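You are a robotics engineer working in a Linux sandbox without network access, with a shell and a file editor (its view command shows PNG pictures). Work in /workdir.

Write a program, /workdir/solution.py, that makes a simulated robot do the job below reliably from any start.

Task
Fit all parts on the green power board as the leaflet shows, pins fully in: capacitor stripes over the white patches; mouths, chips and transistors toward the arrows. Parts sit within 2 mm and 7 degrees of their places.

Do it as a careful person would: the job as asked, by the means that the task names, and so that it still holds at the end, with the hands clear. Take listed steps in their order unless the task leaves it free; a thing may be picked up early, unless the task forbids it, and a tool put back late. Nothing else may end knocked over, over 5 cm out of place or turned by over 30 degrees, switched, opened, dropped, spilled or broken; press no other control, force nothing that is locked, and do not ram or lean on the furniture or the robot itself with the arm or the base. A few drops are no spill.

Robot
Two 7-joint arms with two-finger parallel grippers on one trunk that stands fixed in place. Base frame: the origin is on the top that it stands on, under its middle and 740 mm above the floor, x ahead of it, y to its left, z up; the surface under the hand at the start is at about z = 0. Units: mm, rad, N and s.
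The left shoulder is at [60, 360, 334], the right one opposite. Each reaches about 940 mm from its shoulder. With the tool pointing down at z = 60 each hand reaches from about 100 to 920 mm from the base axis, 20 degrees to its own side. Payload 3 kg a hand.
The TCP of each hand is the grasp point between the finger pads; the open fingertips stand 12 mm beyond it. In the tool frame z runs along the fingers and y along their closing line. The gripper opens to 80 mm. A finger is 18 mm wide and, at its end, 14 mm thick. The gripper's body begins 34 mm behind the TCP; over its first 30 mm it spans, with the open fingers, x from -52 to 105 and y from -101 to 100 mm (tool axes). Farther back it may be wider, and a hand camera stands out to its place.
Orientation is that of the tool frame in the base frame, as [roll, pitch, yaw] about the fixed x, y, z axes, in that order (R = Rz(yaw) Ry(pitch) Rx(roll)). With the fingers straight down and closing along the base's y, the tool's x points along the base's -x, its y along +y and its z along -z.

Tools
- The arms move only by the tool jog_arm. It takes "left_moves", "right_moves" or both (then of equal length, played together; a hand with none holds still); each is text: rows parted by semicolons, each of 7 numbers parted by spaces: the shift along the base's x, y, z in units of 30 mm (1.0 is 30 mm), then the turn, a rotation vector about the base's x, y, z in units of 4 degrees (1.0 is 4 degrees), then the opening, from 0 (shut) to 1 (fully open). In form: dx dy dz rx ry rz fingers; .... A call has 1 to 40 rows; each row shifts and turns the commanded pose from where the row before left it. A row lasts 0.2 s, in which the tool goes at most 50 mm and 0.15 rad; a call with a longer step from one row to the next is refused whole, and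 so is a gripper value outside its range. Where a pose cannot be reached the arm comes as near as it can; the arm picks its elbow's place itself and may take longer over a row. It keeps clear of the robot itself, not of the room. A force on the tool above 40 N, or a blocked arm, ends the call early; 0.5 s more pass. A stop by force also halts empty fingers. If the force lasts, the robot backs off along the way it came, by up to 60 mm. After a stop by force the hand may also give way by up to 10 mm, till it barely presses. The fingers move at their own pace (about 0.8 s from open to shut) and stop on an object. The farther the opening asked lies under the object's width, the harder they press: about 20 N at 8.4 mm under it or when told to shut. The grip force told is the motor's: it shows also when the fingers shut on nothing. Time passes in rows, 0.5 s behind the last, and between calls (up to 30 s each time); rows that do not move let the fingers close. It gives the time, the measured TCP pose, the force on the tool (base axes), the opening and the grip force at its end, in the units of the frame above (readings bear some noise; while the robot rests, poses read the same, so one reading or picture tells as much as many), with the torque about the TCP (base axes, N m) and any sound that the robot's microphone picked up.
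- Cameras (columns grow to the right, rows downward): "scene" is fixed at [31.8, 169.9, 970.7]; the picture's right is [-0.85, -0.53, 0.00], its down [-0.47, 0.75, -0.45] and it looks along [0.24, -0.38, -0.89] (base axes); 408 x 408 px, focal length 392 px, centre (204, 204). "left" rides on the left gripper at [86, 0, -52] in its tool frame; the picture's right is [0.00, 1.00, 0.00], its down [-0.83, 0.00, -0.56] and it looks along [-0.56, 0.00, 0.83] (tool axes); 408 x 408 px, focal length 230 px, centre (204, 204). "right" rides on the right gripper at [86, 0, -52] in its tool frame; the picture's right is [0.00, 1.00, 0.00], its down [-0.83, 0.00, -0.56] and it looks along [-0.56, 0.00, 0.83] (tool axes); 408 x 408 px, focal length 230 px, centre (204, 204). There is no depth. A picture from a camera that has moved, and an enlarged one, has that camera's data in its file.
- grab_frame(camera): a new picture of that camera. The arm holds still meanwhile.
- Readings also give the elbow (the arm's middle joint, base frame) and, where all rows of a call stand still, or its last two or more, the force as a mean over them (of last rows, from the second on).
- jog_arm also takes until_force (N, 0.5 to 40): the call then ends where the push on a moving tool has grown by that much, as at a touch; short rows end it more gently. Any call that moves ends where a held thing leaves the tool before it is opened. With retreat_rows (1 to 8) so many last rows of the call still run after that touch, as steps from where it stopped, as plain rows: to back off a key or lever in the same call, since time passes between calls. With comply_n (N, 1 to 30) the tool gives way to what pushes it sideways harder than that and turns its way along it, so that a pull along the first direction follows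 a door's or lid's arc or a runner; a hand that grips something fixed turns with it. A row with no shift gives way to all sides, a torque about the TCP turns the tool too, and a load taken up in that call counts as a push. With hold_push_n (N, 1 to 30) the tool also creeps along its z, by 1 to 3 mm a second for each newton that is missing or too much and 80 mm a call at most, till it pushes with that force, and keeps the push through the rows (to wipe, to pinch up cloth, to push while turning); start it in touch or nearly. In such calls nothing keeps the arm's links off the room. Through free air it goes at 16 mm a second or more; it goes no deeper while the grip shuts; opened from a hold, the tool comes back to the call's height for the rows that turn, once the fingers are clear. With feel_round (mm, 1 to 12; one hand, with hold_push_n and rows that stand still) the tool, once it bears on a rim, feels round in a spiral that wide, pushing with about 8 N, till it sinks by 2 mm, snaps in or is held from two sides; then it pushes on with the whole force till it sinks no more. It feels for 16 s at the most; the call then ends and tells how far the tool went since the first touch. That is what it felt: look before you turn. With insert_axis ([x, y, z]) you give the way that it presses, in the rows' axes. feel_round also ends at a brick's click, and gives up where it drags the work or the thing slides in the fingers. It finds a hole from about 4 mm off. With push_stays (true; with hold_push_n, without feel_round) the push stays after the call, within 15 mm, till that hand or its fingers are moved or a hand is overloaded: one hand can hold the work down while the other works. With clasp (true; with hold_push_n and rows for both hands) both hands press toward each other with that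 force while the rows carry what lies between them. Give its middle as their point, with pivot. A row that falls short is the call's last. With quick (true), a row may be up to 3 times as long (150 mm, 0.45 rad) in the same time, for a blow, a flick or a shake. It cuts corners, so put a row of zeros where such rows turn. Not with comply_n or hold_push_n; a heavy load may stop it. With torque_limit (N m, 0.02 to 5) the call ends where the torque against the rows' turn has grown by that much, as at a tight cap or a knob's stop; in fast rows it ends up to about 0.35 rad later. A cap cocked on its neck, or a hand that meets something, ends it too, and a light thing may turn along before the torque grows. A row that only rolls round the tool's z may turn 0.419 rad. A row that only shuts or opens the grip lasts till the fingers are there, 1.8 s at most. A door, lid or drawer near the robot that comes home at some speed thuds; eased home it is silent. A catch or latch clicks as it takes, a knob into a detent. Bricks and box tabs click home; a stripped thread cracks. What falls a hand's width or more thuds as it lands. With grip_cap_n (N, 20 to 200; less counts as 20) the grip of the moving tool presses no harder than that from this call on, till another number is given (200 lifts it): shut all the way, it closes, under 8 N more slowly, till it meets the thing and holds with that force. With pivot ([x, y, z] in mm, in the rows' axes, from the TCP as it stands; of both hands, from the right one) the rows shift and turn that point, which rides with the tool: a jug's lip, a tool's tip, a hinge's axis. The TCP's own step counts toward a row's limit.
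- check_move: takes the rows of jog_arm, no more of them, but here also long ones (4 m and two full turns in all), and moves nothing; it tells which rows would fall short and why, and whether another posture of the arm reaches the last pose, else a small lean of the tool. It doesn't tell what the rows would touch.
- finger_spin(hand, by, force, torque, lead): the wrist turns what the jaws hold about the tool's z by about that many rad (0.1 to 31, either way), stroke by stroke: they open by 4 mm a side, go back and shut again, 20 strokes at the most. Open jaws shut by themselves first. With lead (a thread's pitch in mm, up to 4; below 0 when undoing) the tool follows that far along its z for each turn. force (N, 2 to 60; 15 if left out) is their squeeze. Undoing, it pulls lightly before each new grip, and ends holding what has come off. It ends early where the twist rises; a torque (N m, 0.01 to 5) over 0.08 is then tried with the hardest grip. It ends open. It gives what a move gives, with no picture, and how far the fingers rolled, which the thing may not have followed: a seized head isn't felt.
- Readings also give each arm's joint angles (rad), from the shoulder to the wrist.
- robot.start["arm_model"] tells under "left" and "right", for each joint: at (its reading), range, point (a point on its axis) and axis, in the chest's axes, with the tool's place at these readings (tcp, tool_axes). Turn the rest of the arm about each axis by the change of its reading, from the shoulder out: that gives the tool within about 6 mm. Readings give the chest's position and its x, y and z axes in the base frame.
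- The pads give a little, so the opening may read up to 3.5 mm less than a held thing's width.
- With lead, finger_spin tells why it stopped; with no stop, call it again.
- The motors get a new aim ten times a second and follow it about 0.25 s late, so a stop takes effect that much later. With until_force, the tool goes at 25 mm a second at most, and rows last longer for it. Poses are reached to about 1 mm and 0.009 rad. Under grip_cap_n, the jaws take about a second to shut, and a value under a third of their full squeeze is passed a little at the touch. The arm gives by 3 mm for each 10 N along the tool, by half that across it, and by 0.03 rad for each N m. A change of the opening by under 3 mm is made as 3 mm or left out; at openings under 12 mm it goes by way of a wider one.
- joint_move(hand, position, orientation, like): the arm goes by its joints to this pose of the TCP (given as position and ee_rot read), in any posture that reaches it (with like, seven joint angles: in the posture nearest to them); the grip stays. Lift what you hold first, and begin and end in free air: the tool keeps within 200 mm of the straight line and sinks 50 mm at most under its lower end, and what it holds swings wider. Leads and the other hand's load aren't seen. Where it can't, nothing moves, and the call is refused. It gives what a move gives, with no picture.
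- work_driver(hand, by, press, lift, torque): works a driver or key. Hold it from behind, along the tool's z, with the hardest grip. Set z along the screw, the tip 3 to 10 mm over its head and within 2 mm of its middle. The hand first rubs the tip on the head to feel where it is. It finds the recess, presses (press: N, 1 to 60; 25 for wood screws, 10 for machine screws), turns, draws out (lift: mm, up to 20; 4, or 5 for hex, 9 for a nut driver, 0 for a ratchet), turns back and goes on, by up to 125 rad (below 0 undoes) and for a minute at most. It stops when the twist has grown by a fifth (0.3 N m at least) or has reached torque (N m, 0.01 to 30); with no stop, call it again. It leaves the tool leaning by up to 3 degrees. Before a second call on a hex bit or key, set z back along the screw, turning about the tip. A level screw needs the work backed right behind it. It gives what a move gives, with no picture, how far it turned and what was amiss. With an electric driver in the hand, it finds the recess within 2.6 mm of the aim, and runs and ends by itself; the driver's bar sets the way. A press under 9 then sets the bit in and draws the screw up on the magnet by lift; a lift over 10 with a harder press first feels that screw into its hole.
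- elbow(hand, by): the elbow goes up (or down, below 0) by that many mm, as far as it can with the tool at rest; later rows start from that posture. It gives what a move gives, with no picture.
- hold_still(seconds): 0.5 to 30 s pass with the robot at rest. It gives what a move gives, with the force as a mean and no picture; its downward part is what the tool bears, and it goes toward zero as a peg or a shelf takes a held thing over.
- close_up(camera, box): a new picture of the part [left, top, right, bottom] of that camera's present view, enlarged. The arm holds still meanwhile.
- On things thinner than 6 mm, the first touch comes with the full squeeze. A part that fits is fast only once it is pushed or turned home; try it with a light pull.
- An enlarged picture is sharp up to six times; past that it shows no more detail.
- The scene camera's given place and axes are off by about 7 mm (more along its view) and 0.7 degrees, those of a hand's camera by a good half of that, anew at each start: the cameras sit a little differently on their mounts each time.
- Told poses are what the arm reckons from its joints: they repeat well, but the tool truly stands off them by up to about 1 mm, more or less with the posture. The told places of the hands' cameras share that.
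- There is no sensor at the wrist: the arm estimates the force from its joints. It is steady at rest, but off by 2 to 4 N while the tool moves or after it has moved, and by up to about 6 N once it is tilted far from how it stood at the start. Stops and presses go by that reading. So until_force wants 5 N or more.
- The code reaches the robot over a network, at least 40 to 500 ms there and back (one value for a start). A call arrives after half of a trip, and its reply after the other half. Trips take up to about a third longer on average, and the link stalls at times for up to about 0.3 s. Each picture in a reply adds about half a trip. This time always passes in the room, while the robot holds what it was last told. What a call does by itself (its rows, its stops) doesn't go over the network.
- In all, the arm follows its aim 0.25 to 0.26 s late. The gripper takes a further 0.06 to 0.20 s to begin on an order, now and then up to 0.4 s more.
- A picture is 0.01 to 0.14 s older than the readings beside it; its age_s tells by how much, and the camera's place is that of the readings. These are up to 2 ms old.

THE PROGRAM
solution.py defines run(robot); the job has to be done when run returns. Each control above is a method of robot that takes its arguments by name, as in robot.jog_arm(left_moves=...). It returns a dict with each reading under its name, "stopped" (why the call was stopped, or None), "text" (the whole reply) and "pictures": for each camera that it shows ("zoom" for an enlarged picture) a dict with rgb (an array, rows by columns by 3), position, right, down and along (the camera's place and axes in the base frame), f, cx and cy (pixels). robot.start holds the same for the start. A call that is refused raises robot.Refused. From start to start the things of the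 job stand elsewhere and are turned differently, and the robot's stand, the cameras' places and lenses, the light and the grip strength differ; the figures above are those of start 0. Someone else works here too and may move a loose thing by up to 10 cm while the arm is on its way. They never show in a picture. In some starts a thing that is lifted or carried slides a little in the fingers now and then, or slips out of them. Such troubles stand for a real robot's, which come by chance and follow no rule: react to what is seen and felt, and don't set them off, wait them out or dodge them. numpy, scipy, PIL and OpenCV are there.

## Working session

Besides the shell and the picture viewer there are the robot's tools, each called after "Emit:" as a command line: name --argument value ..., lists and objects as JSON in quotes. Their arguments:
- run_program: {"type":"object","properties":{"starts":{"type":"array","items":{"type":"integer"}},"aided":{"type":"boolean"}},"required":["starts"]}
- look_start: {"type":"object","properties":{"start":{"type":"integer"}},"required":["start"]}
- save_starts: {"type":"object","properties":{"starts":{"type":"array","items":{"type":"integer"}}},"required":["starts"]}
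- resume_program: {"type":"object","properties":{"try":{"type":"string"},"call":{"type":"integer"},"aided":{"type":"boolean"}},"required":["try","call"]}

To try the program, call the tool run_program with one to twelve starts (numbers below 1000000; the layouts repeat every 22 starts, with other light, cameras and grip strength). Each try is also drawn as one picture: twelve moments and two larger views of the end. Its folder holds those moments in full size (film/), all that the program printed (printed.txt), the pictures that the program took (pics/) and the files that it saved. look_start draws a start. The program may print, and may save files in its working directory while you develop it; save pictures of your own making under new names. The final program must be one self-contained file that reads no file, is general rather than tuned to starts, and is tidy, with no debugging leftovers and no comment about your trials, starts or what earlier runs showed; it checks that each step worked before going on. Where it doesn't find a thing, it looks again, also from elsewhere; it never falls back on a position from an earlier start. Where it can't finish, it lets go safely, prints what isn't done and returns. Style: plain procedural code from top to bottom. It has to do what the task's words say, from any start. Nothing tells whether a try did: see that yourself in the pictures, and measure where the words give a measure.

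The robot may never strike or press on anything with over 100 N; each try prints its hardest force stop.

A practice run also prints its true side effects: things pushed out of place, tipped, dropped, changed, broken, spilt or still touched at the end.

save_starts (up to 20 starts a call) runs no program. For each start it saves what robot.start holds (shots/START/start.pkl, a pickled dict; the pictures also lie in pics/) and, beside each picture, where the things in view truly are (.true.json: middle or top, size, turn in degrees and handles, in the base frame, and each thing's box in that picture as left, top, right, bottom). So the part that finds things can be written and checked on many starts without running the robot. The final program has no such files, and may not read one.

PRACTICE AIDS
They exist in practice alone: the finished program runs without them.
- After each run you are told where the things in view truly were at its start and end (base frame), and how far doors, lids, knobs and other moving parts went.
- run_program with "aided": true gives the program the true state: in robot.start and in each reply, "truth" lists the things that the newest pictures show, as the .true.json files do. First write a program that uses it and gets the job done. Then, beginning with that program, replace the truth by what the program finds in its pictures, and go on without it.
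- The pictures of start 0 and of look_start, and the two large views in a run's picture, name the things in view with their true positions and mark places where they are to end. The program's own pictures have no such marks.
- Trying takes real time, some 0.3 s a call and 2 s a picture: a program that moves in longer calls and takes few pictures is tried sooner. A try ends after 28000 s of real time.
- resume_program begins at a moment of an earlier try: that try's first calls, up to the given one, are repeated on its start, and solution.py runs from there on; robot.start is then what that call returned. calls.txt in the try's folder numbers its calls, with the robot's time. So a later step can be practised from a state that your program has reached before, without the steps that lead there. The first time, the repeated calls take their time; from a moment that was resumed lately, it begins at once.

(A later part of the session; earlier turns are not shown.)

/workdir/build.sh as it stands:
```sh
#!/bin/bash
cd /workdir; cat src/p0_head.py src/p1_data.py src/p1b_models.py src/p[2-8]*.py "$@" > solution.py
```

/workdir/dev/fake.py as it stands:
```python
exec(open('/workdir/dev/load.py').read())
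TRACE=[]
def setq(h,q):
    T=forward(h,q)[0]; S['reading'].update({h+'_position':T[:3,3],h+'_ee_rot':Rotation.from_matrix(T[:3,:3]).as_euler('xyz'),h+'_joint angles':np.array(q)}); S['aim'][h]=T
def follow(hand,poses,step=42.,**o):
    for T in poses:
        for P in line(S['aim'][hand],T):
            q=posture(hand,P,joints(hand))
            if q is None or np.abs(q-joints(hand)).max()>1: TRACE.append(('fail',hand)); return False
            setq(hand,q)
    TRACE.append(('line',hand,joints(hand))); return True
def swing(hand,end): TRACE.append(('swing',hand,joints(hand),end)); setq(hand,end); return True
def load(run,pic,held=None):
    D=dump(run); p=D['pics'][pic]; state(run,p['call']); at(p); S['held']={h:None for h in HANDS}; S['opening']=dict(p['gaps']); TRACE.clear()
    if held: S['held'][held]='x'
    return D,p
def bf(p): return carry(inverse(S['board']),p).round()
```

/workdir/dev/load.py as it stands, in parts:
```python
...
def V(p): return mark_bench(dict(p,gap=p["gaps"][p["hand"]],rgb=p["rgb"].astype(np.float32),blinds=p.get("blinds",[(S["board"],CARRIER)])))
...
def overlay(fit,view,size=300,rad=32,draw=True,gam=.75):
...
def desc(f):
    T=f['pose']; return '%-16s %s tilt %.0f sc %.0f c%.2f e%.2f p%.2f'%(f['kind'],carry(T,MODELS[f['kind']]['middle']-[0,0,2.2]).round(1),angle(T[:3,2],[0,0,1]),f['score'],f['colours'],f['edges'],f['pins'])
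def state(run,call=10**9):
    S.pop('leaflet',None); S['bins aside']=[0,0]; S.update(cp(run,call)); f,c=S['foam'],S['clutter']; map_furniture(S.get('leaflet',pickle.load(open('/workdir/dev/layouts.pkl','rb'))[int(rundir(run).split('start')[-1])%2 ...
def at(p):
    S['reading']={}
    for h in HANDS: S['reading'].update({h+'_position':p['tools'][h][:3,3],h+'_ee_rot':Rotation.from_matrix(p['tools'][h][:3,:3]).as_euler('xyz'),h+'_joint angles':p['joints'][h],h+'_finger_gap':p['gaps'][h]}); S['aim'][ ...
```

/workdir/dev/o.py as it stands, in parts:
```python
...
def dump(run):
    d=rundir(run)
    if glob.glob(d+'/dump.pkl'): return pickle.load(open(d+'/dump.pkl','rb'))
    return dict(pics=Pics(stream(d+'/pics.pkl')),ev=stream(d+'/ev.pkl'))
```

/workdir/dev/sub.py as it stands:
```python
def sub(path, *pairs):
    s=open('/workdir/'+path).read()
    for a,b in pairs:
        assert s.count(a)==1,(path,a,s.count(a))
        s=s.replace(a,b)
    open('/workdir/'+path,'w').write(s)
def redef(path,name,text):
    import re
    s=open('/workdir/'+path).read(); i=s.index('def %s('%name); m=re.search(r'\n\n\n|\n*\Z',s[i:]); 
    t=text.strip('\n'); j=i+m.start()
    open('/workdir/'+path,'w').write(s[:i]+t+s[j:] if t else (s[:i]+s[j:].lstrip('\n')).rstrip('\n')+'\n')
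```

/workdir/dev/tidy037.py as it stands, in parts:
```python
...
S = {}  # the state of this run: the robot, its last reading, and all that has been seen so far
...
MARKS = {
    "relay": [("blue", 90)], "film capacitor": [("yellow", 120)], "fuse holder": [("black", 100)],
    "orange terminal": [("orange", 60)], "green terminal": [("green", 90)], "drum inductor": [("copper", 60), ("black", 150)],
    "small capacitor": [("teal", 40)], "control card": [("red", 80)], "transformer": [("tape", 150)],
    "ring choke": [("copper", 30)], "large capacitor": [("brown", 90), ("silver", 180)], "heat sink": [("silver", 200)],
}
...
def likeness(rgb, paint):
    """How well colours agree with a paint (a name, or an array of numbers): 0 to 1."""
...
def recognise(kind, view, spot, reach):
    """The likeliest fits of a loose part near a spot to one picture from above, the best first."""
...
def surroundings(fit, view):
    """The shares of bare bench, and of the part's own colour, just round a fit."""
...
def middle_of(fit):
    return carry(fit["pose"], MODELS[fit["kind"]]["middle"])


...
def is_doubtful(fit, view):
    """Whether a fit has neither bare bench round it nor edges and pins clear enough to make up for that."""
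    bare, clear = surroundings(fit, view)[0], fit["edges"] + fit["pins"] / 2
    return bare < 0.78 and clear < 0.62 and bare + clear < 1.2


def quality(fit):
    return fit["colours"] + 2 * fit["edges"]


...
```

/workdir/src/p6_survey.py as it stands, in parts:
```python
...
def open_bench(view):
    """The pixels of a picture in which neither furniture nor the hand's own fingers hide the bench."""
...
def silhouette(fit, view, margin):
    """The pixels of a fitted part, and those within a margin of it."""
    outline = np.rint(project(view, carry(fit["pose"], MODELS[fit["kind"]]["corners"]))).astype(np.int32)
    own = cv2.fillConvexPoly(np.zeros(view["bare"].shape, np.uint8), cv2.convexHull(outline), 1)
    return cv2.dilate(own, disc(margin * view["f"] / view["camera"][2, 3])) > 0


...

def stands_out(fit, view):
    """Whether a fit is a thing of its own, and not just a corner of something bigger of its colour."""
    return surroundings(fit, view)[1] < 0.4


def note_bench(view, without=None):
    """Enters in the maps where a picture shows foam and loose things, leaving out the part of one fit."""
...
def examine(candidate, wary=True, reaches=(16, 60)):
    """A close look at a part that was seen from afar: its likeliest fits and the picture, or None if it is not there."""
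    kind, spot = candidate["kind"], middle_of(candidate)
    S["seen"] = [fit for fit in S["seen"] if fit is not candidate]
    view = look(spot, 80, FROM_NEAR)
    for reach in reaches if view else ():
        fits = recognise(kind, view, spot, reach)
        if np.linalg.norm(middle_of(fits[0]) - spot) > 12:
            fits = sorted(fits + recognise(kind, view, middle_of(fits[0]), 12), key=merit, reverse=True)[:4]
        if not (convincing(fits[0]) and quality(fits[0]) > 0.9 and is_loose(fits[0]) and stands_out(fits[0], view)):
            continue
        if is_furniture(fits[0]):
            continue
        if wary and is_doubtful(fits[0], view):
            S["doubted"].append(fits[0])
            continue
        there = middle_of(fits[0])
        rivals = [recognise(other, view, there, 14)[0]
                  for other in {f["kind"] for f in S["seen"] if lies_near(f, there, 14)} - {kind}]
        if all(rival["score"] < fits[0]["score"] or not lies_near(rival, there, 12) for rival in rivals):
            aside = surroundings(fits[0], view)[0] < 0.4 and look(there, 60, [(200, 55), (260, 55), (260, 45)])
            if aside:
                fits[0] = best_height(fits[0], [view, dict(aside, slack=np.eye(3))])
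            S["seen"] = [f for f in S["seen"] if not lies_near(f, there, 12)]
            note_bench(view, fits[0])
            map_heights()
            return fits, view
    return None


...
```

Emit:
run_program --starts '[8,1,11,17,18,3,6]' --aided true

```text
start 8: the program ran to its end; ended at 961 s after 446 calls; force stops 0; side effects: none; picture: runs/037_start8/film.png
truly, at the start (base frame, mm): fuse holder middle [442.0, -253.0, 6.0], turned 52.0 degrees; yellow film capacitor middle [210.0, -116.0, 6.0], turned -7.0 degrees; yellow film capacitor middle [447.0, -155.0, 6.0], turned 168.0 degrees; blue relay middle [354.0, 165.0, 13.0], turned -166.0 degrees; green terminal middle [176.0, 189.0, 7.0], turned 135.0 degrees; orange terminal middle [170.0, -265.0, 7.0], turned -74.0 degrees; drum inductor middle [592.0, -514.0, 9.0], turned -76.0 degrees; drum inductor middle [490.0, -229.0, 9.0], turned -133.0 degrees; small capacitor middle [486.0, -310.0, 8.0], turned -107.0 degrees; small capacitor middle [502.0, 91.0, 8.0], turned 170.0 degrees; small capacitor middle [83.0, -78.0, 8.0], turned -99.0 degrees; small capacitor middle [570.0, 16.0, 8.0], turned -148.0 degrees; ring choke middle [160.0, 19.0, 17.0], turned 121.0 degrees; large transformer middle [519.0, -372.0, 18.0], turned 75.0 degrees; red control card middle [262.0, -677.0, 4.0], turned -66.0 degrees; large capacitor middle [226.0, -278.0, 20.0], turned -10.0 degrees
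truly, at the end (base frame, mm): fuse holder middle [370.0, -178.0, 28.0], turned 90.0 degrees; yellow film capacitor middle [210.0, -116.0, 6.0], turned -7.0 degrees; yellow film capacitor middle [370.0, -226.0, 30.0], turned -90.0 degrees; blue relay middle [354.0, 165.0, 13.0], turned -166.0 degrees; green terminal middle [176.0, 189.0, 7.0], turned 135.0 degrees; orange terminal middle [170.0, -265.0, 7.0], turned -74.0 degrees; drum inductor middle [592.0, -514.0, 9.0], turned -76.0 degrees; drum inductor middle [490.0, -229.0, 9.0], turned -133.0 degrees; small capacitor middle [486.0, -310.0, 8.0], turned -107.0 degrees; small capacitor middle [502.0, 91.0, 8.0], turned 170.0 degrees; small capacitor middle [83.0, -78.0, 8.0], turned -99.0 degrees; small capacitor middle [570.0, 16.0, 8.0], turned -148.0 degrees; ring choke middle [160.0, 19.0, 17.0], turned 121.0 degrees; large transformer middle [320.0, -302.0, 35.0], turned -90.0 degrees; red control card middle [262.0, -677.0, 4.0], turned -66.0 degrees; large capacitor middle [321.0, -222.0, 38.0], turned -90.0 degrees
[16, 13, 17, 1, 3]

start 1: the program ran to its end; ended at 873 s after 443 calls; force stops 0; side effects: none; picture: runs/037_start1/film.png
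truly, at the start (base frame, mm): fuse holder middle [462.0, -142.0, 6.0], turned -82.0 degrees; yellow film capacitor middle [176.0, -71.0, 6.0], turned 144.0 degrees; yellow film capacitor middle [149.0, 61.0, 6.0], turned 151.0 degrees; blue relay middle [158.0, 225.0, 13.0], turned -58.0 degrees; green terminal middle [392.0, 117.0, 7.0], turned -167.0 degrees; orange terminal middle [435.0, -67.0, 7.0], turned 48.0 degrees; drum inductor middle [382.0, -443.0, 9.0], turned 110.0 degrees; small capacitor middle [532.0, -347.0, 8.0], turned 125.0 degrees; small capacitor middle [561.0, 256.0, 8.0], turned 87.0 degrees; small capacitor middle [492.0, 80.0, 8.0], turned 5.0 degrees; small capacitor middle [640.0, 230.0, 8.0], turned 134.0 degrees; ring choke middle [546.0, 203.0, 17.0], turned 143.0 degrees; red control card middle [474.0, -5.0, 4.0], turned 137.0 degrees; large capacitor middle [187.0, 154.0, 12.0], turned 88.0 degrees; large capacitor middle [511.0, -143.0, 13.0], turned -31.0 degrees; heat sink middle [341.0, 370.0, 7.0], turned 163.0 degrees
truly, at the end (base frame, mm): fuse holder middle [462.0, -142.0, 6.0], turned -82.0 degrees; yellow film capacitor middle [176.0, -71.0, 6.0], turned 144.0 degrees; yellow film capacitor middle [149.0, 61.0, 6.0], turned 151.0 degrees; blue relay middle [158.0, 225.0, 13.0], turned -58.0 degrees; green terminal middle [392.0, 117.0, 7.0], turned -167.0 degrees; orange terminal middle [435.0, -67.0, 7.0], turned 48.0 degrees; drum inductor middle [272.0, -86.0, 31.0], turned -88.0 degrees; drum inductor middle [272.0, -118.0, 31.0], turned -90.0 degrees; small capacitor middle [532.0, -347.0, 8.0], turned 125.0 degrees; small capacitor middle [561.0, 256.0, 8.0], turned 87.0 degrees; small capacitor middle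 [492.0, 80.0, 8.0], turned 5.0 degrees; small capacitor middle [640.0, 230.0, 8.0], turned 134.0 degrees; ring choke middle [546.0, 203.0, 17.0], turned 143.0 degrees; large transformer middle [320.0, -102.0, 35.0], turned -90.0 degrees; red control card middle [474.0, -5.0, 4.0], turned 137.0 degrees; large capacitor middle [187.0, 154.0, 12.0], turned 88.0 degrees
[6, 7, 13, 17]

start 11: the program ran to its end; ended at 689 s after 367 calls; force stops 0; side effects: none; picture: runs/037_start11/film.png
truly, at the start (base frame, mm): fuse holder middle [513.0, -512.0, 6.0], turned 73.0 degrees; yellow film capacitor middle [165.0, 134.0, 6.0], turned -86.0 degrees; yellow film capacitor middle [147.0, -250.0, 6.0], turned -40.0 degrees; blue relay middle [499.0, -124.0, 13.0], turned -145.0 degrees; green terminal middle [93.0, 108.0, 7.0], turned 54.0 degrees; orange terminal middle [196.0, -351.0, 7.0], turned -100.0 degrees; drum inductor middle [223.0, -374.0, 9.0], turned 50.0 degrees; drum inductor middle [445.0, -373.0, 9.0], turned 110.0 degrees; small capacitor middle [422.0, -643.0, 8.0], turned 0.0 degrees; small capacitor middle [464.0, -181.0, 8.0], turned 114.0 degrees; small capacitor middle [413.0, -115.0, 8.0], turned -122.0 degrees; small capacitor middle [199.0, -112.0, 8.0], turned 66.0 degrees; ring choke middle [176.0, -182.0, 17.0], turned -43.0 degrees; red control card middle [582.0, -463.0, 4.0], turned 94.0 degrees; large capacitor middle [137.0, -127.0, 13.0], turned 175.0 degrees; large capacitor middle [474.0, -382.0, 13.0], turned 166.0 degrees
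truly, at the end (base frame, mm): fuse holder middle [513.0, -512.0, 6.0], turned 73.0 degrees; yellow film capacitor middle [165.0, 134.0, 6.0], turned -86.0 degrees; yellow film capacitor middle [147.0, -250.0, 6.0], turned -40.0 degrees; blue relay middle [499.0, -124.0, 13.0], turned -145.0 degrees; green terminal middle [93.0, 108.0, 7.0], turned 54.0 degrees; orange terminal middle [196.0, -351.0, 7.0], turned -100.0 degrees; drum inductor middle [223.0, -374.0, 9.0], turned 50.0 degrees; drum inductor middle [445.0, -373.0, 9.0], turned 110.0 degrees; small capacitor middle [272.0, -182.0, 32.0], turned -90.0 degrees; small capacitor middle [272.0, -207.0, 32.0], turned -90.0 degrees; small capacitor middle [413.0, -115.0, 8.0], turned -122.0 degrees; small capacitor middle [199.0, -112.0, 8.0], turned 66.0 degrees; ring choke middle [176.0, -182.0, 17.0], turned -43.0 degrees; large transformer middle [320.0, -302.0, 35.0], turned -91.0 degrees; red control card middle [582.0, -463.0, 4.0], turned 94.0 degrees; large capacitor middle [137.0, -127.0, 13.0], turned 175.0 degrees
[8, 9, 13, 17]

start 17: the program ran to its end; ended at 794 s after 388 calls; force stops 0; side effects: none; picture: runs/037_start17/film.png
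truly, at the start (base frame, mm): fuse holder middle [456.0, -86.0, 6.0], turned 6.0 degrees; yellow film capacitor middle [469.0, 199.0, 6.0], turned 117.0 degrees; yellow film capacitor middle [556.0, 344.0, 6.0], turned 57.0 degrees; blue relay middle [611.0, 325.0, 13.0], turned 79.0 degrees; green terminal middle [466.0, 127.0, 7.0], turned 71.0 degrees; orange terminal middle [505.0, -12.0, 7.0], turned -129.0 degrees; drum inductor middle [444.0, 13.0, 9.0], turned -140.0 degrees; small capacitor middle [529.0, 212.0, 8.0], turned -158.0 degrees; small capacitor middle [468.0, -58.0, 8.0], turned -29.0 degrees; small capacitor middle [262.0, 207.0, 15.0], turned -59.0 degrees; large transformer middle [106.0, -48.0, 18.0], turned -127.0 degrees; red control card middle [554.0, -189.0, 4.0], turned -77.0 degrees; large capacitor middle [376.0, 217.0, 13.0], turned 75.0 degrees; large capacitor middle [501.0, -80.0, 13.0], turned 115.0 degrees; heat sink middle [531.0, 260.0, 7.0], turned -46.0 degrees; heat sink middle [472.0, 47.0, 7.0], turned -85.0 degrees
truly, at the end (base frame, mm): fuse holder middle [456.0, -86.0, 6.0], turned 6.0 degrees; yellow film capacitor middle [469.0, 199.0, 6.0], turned 117.0 degrees; yellow film capacitor middle [556.0, 344.0, 6.0], turned 57.0 degrees; blue relay middle [611.0, 325.0, 13.0], turned 79.0 degrees; green terminal middle [466.0, 127.0, 7.0], turned 71.0 degrees; orange terminal middle [505.0, -12.0, 7.0], turned -129.0 degrees; drum inductor middle [444.0, 13.0, 9.0], turned -140.0 degrees; drum inductor middle [378.0, -380.0, 9.0], turned -69.0 degrees; small capacitor middle [272.0, 93.0, 32.0], turned -90.0 degrees; small capacitor middle [272.0, 118.0, 32.0], turned -90.0 degrees; small capacitor middle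 [468.0, -58.0, 8.0], turned -29.0 degrees; small capacitor middle [262.0, 207.0, 15.0], turned -59.0 degrees; large transformer middle [320.0, -2.0, 35.0], turned -90.0 degrees; red control card middle [554.0, -189.0, 4.0], turned -77.0 degrees; large capacitor middle [376.0, 217.0, 13.0], turned 75.0 degrees; large capacitor middle [501.0, -80.0, 13.0], turned 115.0 degrees
[13, 17, 8, 9]

start 18: the program ran to its end; ended at 601 s after 338 calls; force stops 0; side effects: none; picture: runs/037_start18/film.png
truly, at the start (base frame, mm): fuse holder middle [104.0, -248.0, 6.0], turned 150.0 degrees; yellow film capacitor middle [575.0, 251.0, 6.0], turned 119.0 degrees; yellow film capacitor middle [485.0, 149.0, 6.0], turned 38.0 degrees; blue relay middle [431.0, 23.0, 13.0], turned -162.0 degrees; green terminal middle [493.0, 39.0, 7.0], turned -111.0 degrees; orange terminal middle [280.0, -207.0, 7.0], turned -9.0 degrees; drum inductor middle [514.0, -258.0, 9.0], turned 63.0 degrees; drum inductor middle [219.0, -469.0, 9.0], turned 107.0 degrees; small capacitor middle [487.0, -172.0, 8.0], turned 124.0 degrees; small capacitor middle [485.0, 116.0, 8.0], turned 147.0 degrees; small capacitor middle [197.0, 42.0, 8.0], turned -96.0 degrees; small capacitor middle [503.0, 190.0, 8.0], turned -161.0 degrees; ring choke middle [225.0, 144.0, 20.0], turned 29.0 degrees; large transformer middle [446.0, -159.0, 18.0], turned -79.0 degrees; red control card middle [238.0, -196.0, 20.0], turned 68.0 degrees; large capacitor middle [360.0, 125.0, 12.0], turned -179.0 degrees
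truly, at the end (base frame, mm): fuse holder middle [104.0, -248.0, 6.0], turned 150.0 degrees; yellow film capacitor middle [575.0, 251.0, 6.0], turned 119.0 degrees; yellow film capacitor middle [485.0, 149.0, 6.0], turned 38.0 degrees; blue relay middle [431.0, 23.0, 13.0], turned -162.0 degrees; green terminal middle [493.0, 39.0, 7.0], turned -111.0 degrees; orange terminal middle [280.0, -207.0, 7.0], turned -9.0 degrees; drum inductor middle [514.0, -258.0, 9.0], turned 63.0 degrees; drum inductor middle [219.0, -469.0, 9.0], turned 107.0 degrees; small capacitor middle [487.0, -172.0, 8.0], turned 124.0 degrees; small capacitor middle [272.0, 18.0, 32.0], turned -89.0 degrees; small capacitor middle [197.0, 42.0, 8.0], turned -96.0 degrees; small capacitor middle [272.0, -7.0, 32.0], turned -89.0 degrees; ring choke middle [225.0, 144.0, 20.0], turned 29.0 degrees; large transformer middle [320.0, -102.0, 35.0], turned -90.0 degrees; red control card middle [238.0, -196.0, 20.0], turned 68.0 degrees; large capacitor middle [360.0, 125.0, 12.0], turned -179.0 degrees
[13, 17, 8, 9]

start 3: the program ran to its end; ended at 639 s after 338 calls; force stops 0; side effects: none; picture: runs/037_start3/film.png
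truly, at the start (base frame, mm): fuse holder middle [204.0, -272.0, 6.0], turned -98.0 degrees; yellow film capacitor middle [571.0, 31.0, 6.0], turned -41.0 degrees; yellow film capacitor middle [202.0, -161.0, 6.0], turned -162.0 degrees; blue relay middle [522.0, -69.0, 13.0], turned 20.0 degrees; green terminal middle [345.0, 184.0, 7.0], turned 153.0 degrees; orange terminal middle [405.0, -321.0, 12.0], turned 73.0 degrees; drum inductor middle [259.0, -641.0, 9.0], turned -172.0 degrees; drum inductor middle [158.0, -473.0, 9.0], turned -48.0 degrees; small capacitor middle [549.0, -247.0, 8.0], turned -76.0 degrees; small capacitor middle [536.0, -25.0, 8.0], turned 35.0 degrees; small capacitor middle [479.0, -118.0, 8.0], turned 38.0 degrees; small capacitor middle [465.0, -231.0, 8.0], turned 5.0 degrees; ring choke middle [163.0, 146.0, 17.0], turned -178.0 degrees; large transformer middle [197.0, -352.0, 18.0], turned 35.0 degrees; red control card middle [491.0, -486.0, 9.0], turned -111.0 degrees; large capacitor middle [450.0, -180.0, 13.0], turned -33.0 degrees
truly, at the end (base frame, mm): fuse holder middle [204.0, -272.0, 6.0], turned -98.0 degrees; yellow film capacitor middle [370.0, -328.0, 30.0], turned 90.0 degrees; yellow film capacitor middle [202.0, -161.0, 6.0], turned -162.0 degrees; blue relay middle [522.0, -69.0, 13.0], turned 20.0 degrees; orange terminal middle [405.0, -321.0, 12.0], turned 73.0 degrees; drum inductor middle [259.0, -641.0, 9.0], turned -172.0 degrees; drum inductor middle [158.0, -473.0, 9.0], turned -48.0 degrees; small capacitor middle [549.0, -247.0, 8.0], turned -76.0 degrees; small capacitor middle [536.0, -25.0, 8.0], turned 35.0 degrees; small capacitor middle [479.0, -118.0, 8.0], turned 38.0 degrees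; small capacitor middle [465.0, -231.0, 8.0], turned 5.0 degrees; ring choke middle [370.0, -277.0, 34.0], turned -91.0 degrees; large transformer middle [320.0, -302.0, 35.0], turned -90.0 degrees; red control card middle [491.0, -486.0, 9.0], turned -111.0 degrees; large capacitor middle [450.0, -180.0, 13.0], turned -33.0 degrees; large capacitor middle [154.0, -231.0, 13.0], turned -55.0 degrees
[13, 17, 2, 14]

start 6: the program ran to its end; ended at 836 s after 246 calls; force stops 0; side effects: none; picture: runs/037_start6/film.png
truly, at the start (base frame, mm): fuse holder middle [481.0, -372.0, 6.0], turned 78.0 degrees; yellow film capacitor middle [494.0, 86.0, 7.0], turned 121.0 degrees; yellow film capacitor middle [141.0, 49.0, 6.0], turned 61.0 degrees; blue relay middle [440.0, -142.0, 13.0], turned -68.0 degrees; green terminal middle [106.0, -118.0, 7.0], turned -4.0 degrees; orange terminal middle [534.0, -386.0, 7.0], turned -96.0 degrees; drum inductor middle [511.0, -405.0, 9.0], turned 10.0 degrees; drum inductor middle [493.0, -656.0, 9.0], turned 123.0 degrees; small capacitor middle [200.0, -652.0, 8.0], turned 30.0 degrees; small capacitor middle [514.0, -199.0, 8.0], turned 77.0 degrees; small capacitor middle [425.0, -219.0, 8.0], turned 14.0 degrees; small capacitor middle [467.0, -111.0, 8.0], turned 111.0 degrees; ring choke middle [227.0, -117.0, 17.0], turned 178.0 degrees; large transformer middle [213.0, -489.0, 19.0], turned 105.0 degrees; red control card middle [425.0, -289.0, 4.0], turned 152.0 degrees; large capacitor middle [533.0, -59.0, 15.0], turned -2.0 degrees
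truly, at the end (base frame, mm): fuse holder middle [481.0, -372.0, 6.0], turned 78.0 degrees; yellow film capacitor middle [494.0, 86.0, 7.0], turned 121.0 degrees; blue relay middle [440.0, -142.0, 13.0], turned -68.0 degrees; orange terminal middle [534.0, -386.0, 7.0], turned -96.0 degrees; drum inductor middle [511.0, -405.0, 9.0], turned 10.0 degrees; drum inductor middle [493.0, -656.0, 9.0], turned 123.0 degrees; small capacitor middle [515.0, -180.0, 8.0], turned -90.0 degrees; small capacitor middle [425.0, -219.0, 8.0], turned 14.0 degrees; small capacitor middle [467.0, -111.0, 8.0], turned 111.0 degrees; large transformer middle [213.0, -489.0, 19.0], turned 105.0 degrees; red control card middle [425.0, -289.0, 4.0], turned 152.0 degrees; large capacitor middle [533.0, -59.0, 15.0], turned -2.0 degrees; large capacitor middle [320.0, -184.0, 38.0], turned -90.0 degrees; heat sink middle [356.0, -413.0, 12.0], turned -17.0 degrees; pink parts carrier middle [355.0, -523.0, 4.0], turned -90.0 degrees; leaflet middle [653.0, -214.0, 133.0], turned -89.0 degrees
[15]
```

```bash
cd /workdir; ./build.sh; for s in 8 1 11 17 18 3; do echo == $s; grep -h -E "TESTDROP|fallen_on|RESULT|EXC|LOST|END|CAP" runs/037_start$s/log.txt | cut -c6-150 | grep -v "RESULT 13\|END"; done; echo == 6; awk '$1+0>100' runs/037_start6/log.txt | grep -v "own_fit\|scan (\|measure_held" | cut -c1-165 | head -64; cat /tmp/t38.txt
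```

```text
== 8
 273  RESULT 16 True 185s examine2 put_down1
 482   TESTDROP heat sink [ 321. -262.   81.]
 496  fallen_on_board heat sink (321 -262 81) -> [[4 <heat si 326 -260 29 t91 s475 c1.00 e0.69 p0.67>] pic49]  p49-50 
 622  RESULT 17 True 264s examine4 put_down2 inspect2
 710  RESULT 1 True 88s 
 793   TESTDROP fuse holder [ 371. -176.   73.]
 804  fallen_on_board fuse holder (371 -176 73) -> [[4 <fuse ho 382 -179 28 t90 s181 c0.94 e0.54 p0.71>] pic83]  p83-84 
 955  RESULT 3 True 245s examine3 put_down1 inspect3
== 1
 244  RESULT 6 True 154s examine2 put_down1
 373   TESTDROP drum inductor [273. -87.  77.]
 385  fallen_on_board drum inductor (273 -87 77) -> [[4 <drum in 260 -81 30 t90 s125 c0.76 e0.46 p0.79>] pic42]  p42-43 
 463  RESULT 7 True 220s examine3 put_down1 inspect2
 784   TESTDROP heat sink [320. -62.  89.]
 796  fallen_on_board heat sink (320 -62 89) -> [[4 <heat si 320 -77 38 t149 s159 c0.88 e0.50 p0.66>] pic85]  p85-86 
 868  RESULT 17 True 253s examine3 put_down1 inspect2
== 11
 222  RESULT 8 True 140s examine2 put_down1
 333   TESTDROP small capacitor [ 272. -206.   69.]
 346  fallen_on_board small capacitor (272 -206 69) -> [[4 <small c 268 -231 33 t114 s146 c0.83 e0.38 p0.75>] pic42]  p42-43 
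 417  RESULT 9 True 195s examine3 put_down1 inspect2
 602   TESTDROP heat sink [ 320. -261.   70.]
 612  fallen_on_board heat sink (320 -261 70) -> [[4 <heat si 319 -271 37 t135 s339 c0.99 e0.59 p0.77>] pic74]  p74-75 
 682  RESULT 17 True 191s examine3 put_down1 inspect2
== 17
 281   LOST inspect {'left': None, 'right': 'heat sink'} [ 409. -186.  166.]
 289  fallen_on_board heat sink (409 -186 166) -> None   
 417   TESTDROP heat sink [319.  39.  69.]
 429  fallen_on_board heat sink (319 39 69) -> [[4 <heat si 325 39 28 t90 s521 c1.00 e0.73 p0.88>] pic50]  p50-51 
 507  RESULT 17 True 309s examine5 put_down1 inspect3 LOST1 STOP1
 641  RESULT 8 True 134s examine2 put_down1
 721   TESTDROP small capacitor [271.  93.  69.]
 730  fallen_on_board small capacitor (271 93 69) -> [[4 <small c 271 93 35 t0 s95 c0.97 e0.59 p0.00>] pic84]  p84-85 
 789  RESULT 9 True 148s examine2 inspect2
== 18
 252   TESTDROP heat sink [320. -61.  81.]
 262  fallen_on_board heat sink (320 -61 81) -> [[4 <heat si 319 -61 40 t177 s137 c0.99 e0.64 p0.37>] pic37]  p37-38 
 339  RESULT 17 True 166s examine3 inspect2
 426  RESULT 8 True 86s 
 486   TESTDROP small capacitor [272.  -7.  81.]
 490  fallen_on_board small capacitor (272 -7 81) -> None  p70-70 
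 597  RESULT 9 True 172s examine3 inspect2
== 3
 284   TESTDROP heat sink [ 320. -264.   69.]
 297  fallen_on_board heat sink (320 -264 69) -> [[4 <heat si 306 -245 28 t90 s503 c0.98 e0.72 p0.85>] pic38]  p38-39 
 377  RESULT 17 True 164s examine2 inspect2
 501  RESULT 2 True 124s examine2 put_down1
 563   TESTDROP ring choke [ 369. -278.   62.]
 573  fallen_on_board ring choke (369 -278 62) -> [[4 <ring ch 364 -275 38 t18 s162 c0.67 e0.36 p0.00>] pic70]  p70-71 
 632  RESULT 14 True 132s examine2 inspect2
== 6
 105  279  inspect -> {l seat w25 c0.1 0.2 -0.4 31.5 sl0 cl120} g23.8/59.6 N40 p27-29 
 108  287   sight_place -> (320 -184 22)  p30-30 
 110  289   has_slipped -> False  p31-31 
 116  299    follow l False M0.15 6 off [0.1 0.1 2.5] F [-0.7, -0.5, 1.7] 
 116  299   peck -> True   
 117  299   has_slipped -> False  p32-32 
 119  302  set_in 15 -> True  p30-32 
 120  302  sits 15 pic33 -> True   
 120  302  CONFIRM 15 True truth None ?
 120  302  RESULT 15 True 215s examine5 put_down1
 120  302  ===== 16 large capacitor
 120  302  seating_grips 16 -> [936 {l seat w25 c0.1 0.0 -0.0 25.0 sl0 cl30}]   
 120  302  --- locate large capacitor
 123  313  examine <large c 396 210 13 t83 s157 c0.58 e0.35 p0.00> -> None T:d302 dz-3 t79 p34-34 cpu10
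 126  331  examine <large c -1 -491 12 t91 s98 c0.84 e0.21 p0.00> -> None T:d687 dz-3 t79 p35-35 cpu11
 128  346  examine <large c 356 -415 20 t93 s172 c0.64 e0.23 p0.00> -> None T:d398 dz5 t79 p36-36 cpu43
 131  381  examine <large c 295 213 12 t92 s180 c0.75 e0.16 p0.00> -> None T:d362 dz-3 t79 p37-37 
 133  391  examine <large c 309 214 12 t93 s155 c0.65 e0.20 p0.00> -> None T:d353 dz-3 t79 p38-38 cpu10
 135  403  examine <large c 169 -179 12 t90 s161 c0.65 e0.21 p0.00> -> None T:d383 dz-3 t79 p39-39 
 137  411  examine <large c 66 -279 12 t91 s63 c0.52 e0.19 p0.00> -> None T:d516 dz-3 t79 p40-40 cpu12
 139  424  examine <large c 427 -292 12 t89 s104 c0.42 e0.22 p0.00> -> None T:d255 dz-3 t79 p41-41 
 143  437  examine <large c 394 212 12 t91 s158 c0.61 e0.33 p0.00> -> None T:d304 dz-3 t79 p43-43 cpu10
 145  448  examine <large c 301 221 13 t86 s182 c0.67 e0.29 p0.00> -> None T:d363 dz-3 t79 p44-44 
 147  458  examine <large c 435 217 12 t90 s206 c0.76 e0.24 p0.53> -> None T:d293 dz-3 t79 p45-45 
 151  469  examine <large c 442 286 13 t92 s174 c0.71 e0.12 p0.00> -> None T:d357 dz-2 t79 p46-46 
 153  475  examine <large c 402 288 13 t93 s184 c0.76 e0.09 p0.00> -> None T:d371 dz-2 t79 p47-47 
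 155  482  examine <large c 409 362 13 t90 s159 c0.67 e0.06 p0.00> -> None T:d439 dz-2 t79 p48-48 
 171  520  survey -> None  p49-56 cpu9
 174  528  examine <large c 314 356 12 t90 s96 c0.93 e0.37 p0.00> -> None T:d470 dz-3 t79 p57-57 
 176  536  examine <large c 547 -58 12 t91 s255 c0.97 e0.19 p0.00> -> None T:d14 dz-2 t79 p58-58 cpu10
 179  553  examine <large c 73 -289 12 t90 s40 c0.78 e0.28 p0.00> -> None T:d515 dz-3 t79 p59-59 cpu11
 182  569  examine <large c 440 216 13 t88 s213 c0.82 e0.24 p0.02> -> None T:d290 dz-3 t79 p60-60 
 184  579  examine <large c 253 212 12 t85 s148 c0.55 e0.37 p0.00> -> None T:d390 dz-3 t79 p61-61 
 188  602  examine <large c 415 -304 12 t90 s22 c0.35 e0.46 p0.00> -> [[4 <large c 371 -372 39 t90 s62 c0.11 e0.29 p0.00>] pic62] T:d352 dz24 t79 p62-63 cpu10
 188  602  choose_grip -> {r hand over w25+7 c2.2 7.4 -7.4 2.8 sl75 cl135}   
 191  611  look_again -> None T:d352 dz24 t79 p64-64 
 191  611  --- locate large capacitor
 194  616  examine <large c 563 -326 34 t89 s50 c0.42 e0.39 p0.02> -> None T:d269 dz19 t79 p65-65 
 197  628  examine <large c 268 286 12 t86 s248 c0.95 e0.09 p0.00> -> None T:d435 dz-3 t79 p66-66 cpu11
 200  644  examine <large c 356 -415 20 t93 s164 c0.61 e0.24 p0.00> -> None T:d398 dz5 t79 p67-67 
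 202  651  examine <large c 371 -372 39 t90 s500 c1.00 e1.00 p0.00> -> None T:d352 dz24 t79 p68-68 cpu11
 204  666  examine <large c 295 212 12 t93 s158 c0.68 e0.14 p0.00> -> None T:d361 dz-3 t79 p69-69 cpu9
 206  676  examine <large c 397 209 12 t88 s122 c0.55 e0.14 p0.00> -> None T:d300 dz-3 t79 p70-70 cpu12
 209  692  examine <large c 516 -392 13 t90 s2 c0.68 e0.54 p0.00> -> None T:d333 dz-2 t79 p71-71 cpu12
 212  709  examine <large c 310 215 13 t88 s20 c0.72 e0.48 p0.00> -> None T:d353 dz-3 t79 p72-72 cpu9
 214  720  examine <large c 168 -172 12 t90 s188 c0.63 e0.40 p0.01> -> None T:d382 dz-3 t79 p73-73 
 216  729  examine <large c 427 -292 12 t89 s104 c0.42 e0.20 p0.00> -> None T:d256 dz-3 t79 p74-74 
 236  775  survey -> None  p76-83 cpu10
 239  783  examine <large c 312 355 12 t88 s110 c0.94 e0.38 p0.00> -> None T:d470 dz-3 t79 p84-84 cpu9
 241  794  examine <large c 439 216 13 t92 s220 c0.82 e0.37 p0.01> -> None T:d291 dz-2 t79 p85-85 cpu8
 243  805  examine <large c 548 -58 13 t90 s256 c0.97 e0.20 p0.00> -> None T:d15 dz-2 t79 p86-86 cpu12
 245  820  examine <large c 283 285 12 t86 s246 c0.95 e0.07 p0.00> -> None T:d425 dz-3 t79 p87-87 cpu12
 246  836  CAP
 246  836  END [15]
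right aim room 4.1 stop room 7.6 [111.0, 52.0, 14.0, 38.0, 38.0, 8.0, 66.0] tcp [ 161. -241.   51.] z [ 0.34 -0.74 -0.58] y [-0.94 -0.27 -0.21] way [22. 82.  0.]
right aim room 3.6 stop room 8.9 [28.0, 53.0, 103.0, 36.0, 9.0, 33.0, 74.0] tcp [  91. -217.   47.] z [-0.67 -0.43 -0.61] y [-0.6   0.79  0.11] way [-30.  52.   0.]
left aim room 4.6 stop room 9.9 [29.0, 54.0, 105.0, 37.0, 10.0, 35.0, 75.0] tcp [  91. -215.   47.] z [-0.67 -0.43 -0.61] y [-0.6   0.79  0.11] way [-30.  52.   0.]
right aim room 2.8 stop room 10.3 [15.0, 57.0, 117.0, 51.0, 10.0, 42.0, 73.0] tcp [ 117. -215.   44.] z [-0.76 -0.2  -0.62] y [-0.26  0.97 -0.  ] way [22. 82.  0.]
left aim room 3.5 stop room 10.7 [15.0, 57.0, 118.0, 53.0, 11.0, 43.0, 73.0] tcp [ 116. -214.   45.] z [-0.76 -0.2  -0.62] y [-0.26  0.97 -0.  ] way [22. 82.  0.]
right aim room 4.2 stop room 8.9 [110.0, 54.0, 20.0, 41.0, 37.0, 9.0, 72.0] tcp [ 162. -247.   47.] z [ 0.17 -0.78 -0.61] y [-0.98 -0.14 -0.11] way [22. 82.  0.]
right aim room 3.0 stop room 8.7 [28.0, 53.0, 103.0, 36.0, 9.0, 33.0, 74.0] tcp [  91. -217.   47.] z [-0.67 -0.43 -0.61] y [-0.6   0.79  0.11] way [22. 82.  0.]
left aim room 4.2 stop room 9.8 [29.0, 54.0, 104.0, 37.0, 10.0, 34.0, 75.0] tcp [  92. -216.   47.] z [-0.67 -0.43 -0.61] y [-0.6   0.79  0.11] way [22. 82.  0.]
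8 []
13 []
18 []
```

```bash
cd /workdir; export OMP_NUM_THREADS=1; cat > dev/t39.py <<'E'
exec(open('/workdir/dev/fake.py').read())
cv2.setNumThreads(1)
run='037_start6'; D=dump(run); ims=[]
for n in map(int,sys.argv[2:]):
    p=D['pics'][n]; state(run,p['call']); at(p); v=V(p); e=[e for e in D['ev'] if e[0]=='examine' and e[6]==n][0]; c=e[1][0]
    f=recognise('large capacitor',v,middle_of(c),16)
    print(n,[desc(x) for x in f[:3]],'q%.2f'%quality(f[0]),'sur',np.round(surroundings(f[0],v),2),is_doubtful(f[0],v),p['camera'][:3,3].round(),flush=True); ims+=[overlay(f[0],v,340,50,False),overlay(f[0],v,340,50)]
cv2.imwrite('/workdir/v/%s.png'%sys.argv[1],np.hstack(ims)[...,::-1])
E
grep "large c 5[345][0-9] -[56]" runs/037_start6/log.txt | cut -c1-170; python3 dev/t39.py b 86 > /tmp/b.txt & python3 dev/t39.py a 58; wait; cat /tmp/b.txt; grep -h "examine <large c 5[345][0-9] -[56]" runs/033_start72/log.txt | cut -c1-170
```

```text
  53  146  examine <large c 549 -56 12 t90 s266 c0.98 e0.24 p0.00> -> None T:d16 dz-3 t79 p20-20 cpu10
 176  536  examine <large c 547 -58 12 t91 s255 c0.97 e0.19 p0.00> -> None T:d14 dz-2 t79 p58-58 cpu10
 243  805  examine <large c 548 -58 13 t90 s256 c0.97 e0.20 p0.00> -> None T:d15 dz-2 t79 p86-86 cpu12
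58 ['large capacitor  [560.9 -56.1  34.3] tilt 90 sc 231 c0.96 e0.13 p0.18', 'large capacitor  [560.2 -56.2  34.1] tilt 90 sc 230 c0.96 e0.11 p0.20', 'large capacitor  [558.1 -54.5  39.6] tilt 114 sc 242 c0.92 e0.11 p0.34'] q1.21 sur [0.16 0.38] True [546. -57. 242.]
86 ['large capacitor  [560.1 -55.   34.1] tilt 90 sc 232 c0.96 e0.11 p0.23', 'large capacitor  [560.7 -55.8  34.3] tilt 90 sc 229 c0.96 e0.12 p0.16', 'large capacitor  [559.3 -52.8  39.6] tilt 113 sc 247 c0.95 e0.12 p0.31'] q1.19 sur [0.17 0.37] True [547. -57. 242.]
1098 1836  examine <large c 546 -57 12 t89 s265 c0.95 e0.31 p0.00> -> None  p210-210 
1216 2154  examine <large c 546 -57 12 t91 s267 c0.97 e0.28 p0.00> -> None  p247-247 
1282 2384  examine <large c 542 -59 12 t96 s227 c0.82 e0.25 p0.00> -> [[4 <large c 543 -58 12 t90 s259 c0.94 e0.41 p0.01>] pic273]  p273-273 
```

View /workdir/v/a.png

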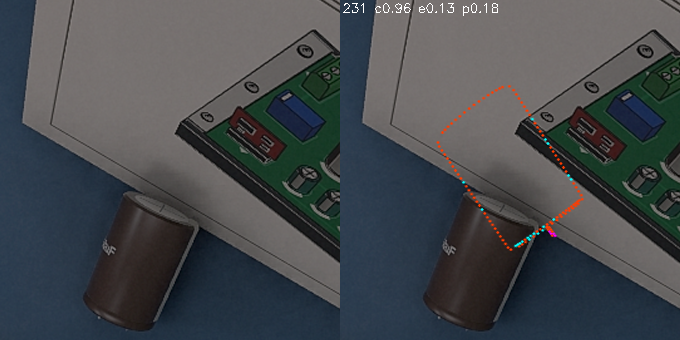

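```bash
cd /workdir; export OMP_NUM_THREADS=1; python3 - <<'E'
exec(open('dev/sub.py').read())
sub('src/p6_survey.py',('''        fits = recognise(kind, view, spot, reach)
        if np.linalg.norm(middle_of(fits[0]) - spot) > 12:
            fits = sorted(fits + recognise(kind, view, middle_of(fits[0]), 12), key=merit, reverse=True)[:4]
''','''        ignored = ~open_bench(view) & (reach > 20)  # the wide search keeps off furniture, which may be of the part's colour
        sought = dict(view, bare=np.maximum(view["bare"], ignored))
        fits = recognise(kind, sought, spot, reach)
        if np.linalg.norm(middle_of(fits[0]) - spot) > 12:
            fits = sorted(fits + recognise(kind, sought, middle_of(fits[0]), 12), key=merit, reverse=True)[:4]
'''))
E
cat > dev/t40.py <<'E'
exec(open('/workdir/dev/fake.py').read())
cv2.setNumThreads(1)
for a in sys.argv[1:]:
    run,ns=a.split(':'); D=dump(run)
    for n in map(int,ns.split(',')):
        p=D['pics'][n]; state(run,p['call']); at(p); v=V(p); S['fitted']=p['fitted']; S['doubted']=[]; e=[e for e in D['ev'] if e[0]=='examine' and e[6]==n][0]; c=e[1][0]
        look=lambda spot,r,stands: v if r==80 else None
        r=examine(c)
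        print(run,n,middle_of(c).round(),'was',bool(e[2]),'->',r and desc(r[0][0])+' sur%.2f'%surroundings(r[0][0],v)[0],'| doubted',[desc(f)+' sur%.2f'%surroundings(f,v)[0] for f in S['doubted']],flush=True)
E
timeout 150 python3 dev/t40.py 037_start6:20,58,86,34,35,36,37,39,45,57 > /tmp/a.txt 2>&1 &
timeout 150 python3 dev/t40.py 033_start72:210,247 036_start122:349,350,376,388,389,395 036_start118:231,244,249 > /tmp/b.txt 2>&1; wait; cut -c1-300 /tmp/a.txt /tmp/b.txt
```

```text
037_start6 20 [549. -56.  12.] was False -> None | doubted ['large capacitor  [565.5 -39.3  34.3] tilt 90 sc 265 c0.98 e0.35 p0.18 sur0.21', 'large capacitor  [538.3 -58.9  12.5] tilt 90 sc 251 c0.93 e0.41 p0.01 sur0.67']
037_start6 58 [547. -58.  12.] was False -> None | doubted ['large capacitor  [565.1 -40.5  34.3] tilt 90 sc 266 c0.98 e0.33 p0.25 sur0.22', 'large capacitor  [538.2 -59.   12.6] tilt 90 sc 253 c0.94 e0.41 p0.01 sur0.67']
037_start6 86 [548. -58.  13.] was False -> None | doubted ['large capacitor  [565.  -41.5  34. ] tilt 89 sc 251 c0.95 e0.31 p0.20 sur0.21', 'large capacitor  [537.8 -58.3  12.3] tilt 90 sc 255 c0.94 e0.41 p0.01 sur0.67']
037_start6 34 [396. 210.  13.] was False -> None | doubted ['large capacitor  [383.8 285.8  12.5] tilt 94 sc 191 c0.69 e0.28 p0.00 sur0.69']
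037_start6 35 [  -1. -491.   12.] was False -> None | doubted []
037_start6 36 [ 356. -415.   20.] was False -> None | doubted []
037_start6 37 [295. 213.  12.] was False -> None | doubted ['large capacitor  [296.3 220.3  12.3] tilt 89 sc 194 c0.69 e0.38 p0.05 sur0.50', 'large capacitor  [299.9 275.1  12.3] tilt 91 sc 239 c0.94 e0.27 p0.00 sur0.26']
037_start6 39 [ 169. -179.   12.] was False -> None | doubted []
037_start6 45 [435. 217.  12.] was False -> None | doubted ['large capacitor  [435.3 218.1  12.2] tilt 88 sc 198 c0.69 e0.41 p0.03 sur0.51', 'large capacitor  [440.8 278.2  16.6] tilt 110 sc 197 c0.71 e0.28 p0.00 sur0.29']
037_start6 57 [314. 356.  12.] was False -> None | doubted []
Traceback (most recent call last):
  File "/workdir/dev/t40.py", line 4, in <module>
    run,ns=a.split(':'); D=dump(run)
                           ~~~~^^^^^
  File "<string>", line 23, in dump
  File "<string>", line 10, in stream
FileNotFoundError: [Errno 2] No such file or directory: '/workdir/runs/033_start72/pics.pkl'
```

```bash
cd /workdir; export OMP_NUM_THREADS=1; python3 - <<'E'
exec(open('dev/sub.py').read())
redef('src/p6_survey.py','surroundings','''
def rim(fit, view):
    """The pixels just round a fitted part."""
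    return silhouette(fit, view, 4) & ~silhouette(fit, view, 2)


def bare_share(fit, view):
    """The share of bare bench just round a fit; a little furniture there doesn't count against it."""
    around = rim(fit, view)
    return view["bare"][around].sum() / max(open_bench(view)[around].sum(), 0.8 * around.sum(), 1)
''')
redef('src/p6_survey.py','stands_out','''
def stands_out(fit, view):
    """Whether a fit is a thing of its own, and not just a corner of something bigger of its colour."""
    around = rim(fit, view)
    return around.any() and (likeness(view["rgb"][around], MARKS[fit["kind"]][0][0]) * (1 - view["bare"][around])).mean() < 0.4
''')
redef('src/p6_survey.py','is_doubtful','')
sub('src/p6_survey.py',('''        if wary and is_doubtful(fits[0], view):
            S["doubted"].append(fits[0])
            continue
''','''        bare = bare_share(fits[0], view)
        if wary and bare < 0.78 and fits[0]["edges"] + fits[0]["pins"] / 2 < 0.62:
            if quality(fits[0]) + bare > 2.2:
                S["doubted"].append(fits[0])
            continue
'''),('aside = surroundings(fits[0], view)[0] < 0.4 and','aside = bare < 0.45 and'))
E
grep -n "surroundings" src/*.py dev/dbg.py; sed -i 's/surroundings(r\[0\]\[0\],v)\[0\]/bare_share(r[0][0],v)/; s/surroundings(f,v)\[0\]/bare_share(f,v)/' dev/t40.py
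timeout 130 python3 dev/t40.py 037_start6:20,58,34,39,41,62,73 036_start118:242,231,232,244 > /tmp/a.txt 2>&1 &
timeout 130 python3 dev/t40.py 036_start122:349,350,376,388,389,395,179 036_start118:288,243,246,262 > /tmp/b.txt 2>&1; wait; cut -c1-260 /tmp/a.txt /tmp/b.txt
```

```text
037_start6 20 [549. -56.  12.] was False -> large capacitor  [538.3 -58.9  12.5] tilt 90 sc 251 c0.93 e0.41 p0.01 sur0.83 | doubted []
037_start6 58 [547. -58.  12.] was False -> large capacitor  [538.2 -59.   12.6] tilt 90 sc 253 c0.94 e0.41 p0.01 sur0.84 | doubted []
037_start6 34 [396. 210.  13.] was False -> None | doubted []
037_start6 39 [ 169. -179.   12.] was False -> None | doubted []
037_start6 41 [ 427. -292.   12.] was False -> None | doubted []
037_start6 62 [ 415. -304.   12.] was True -> None | doubted []
037_start6 73 [ 168. -172.   12.] was False -> None | doubted []
036_start118 242 [ 226. -276.   12.] was False -> large capacitor  [ 225.3 -277.5   18.7] tilt 51 sc 262 c0.69 e0.52 p0.00 sur0.92 | doubted []
036_start118 231 [   0. -484.   12.] was False -> None | doubted []
036_start118 232 [  66. -288.   12.] was False -> None | doubted []
036_start118 244 [300. 208.  13.] was False -> None | doubted []
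036_start122 349 [322. 482.  17.] was False -> None | doubted []
036_start122 350 [ 301. -170.   39.] was True -> None | doubted []
036_start122 376 [27. 34. 17.] was False -> None | doubted []
036_start122 388 [323. 481.  17.] was False -> None | doubted []
036_start122 389 [576. 168.   6.] was False -> None | doubted []
036_start122 395 [ 334. -170.   39.] was True -> None | doubted []
036_start122 179 [368. 100.  30.] was False -> None | doubted []
036_start118 288 [ 227. -276.   12.] was False -> large capacitor  [ 225.3 -277.9   14.7] tilt 52 sc 266 c0.73 e0.53 p0.00 sur0.93 | doubted []
036_start118 243 [  58. -454.   34.] was False -> None | doubted []
036_start118 246 [583. -28.  34.] was False -> None | doubted []
036_start118 262 [ 275. -373.   34.] was False -> None | doubted []
```

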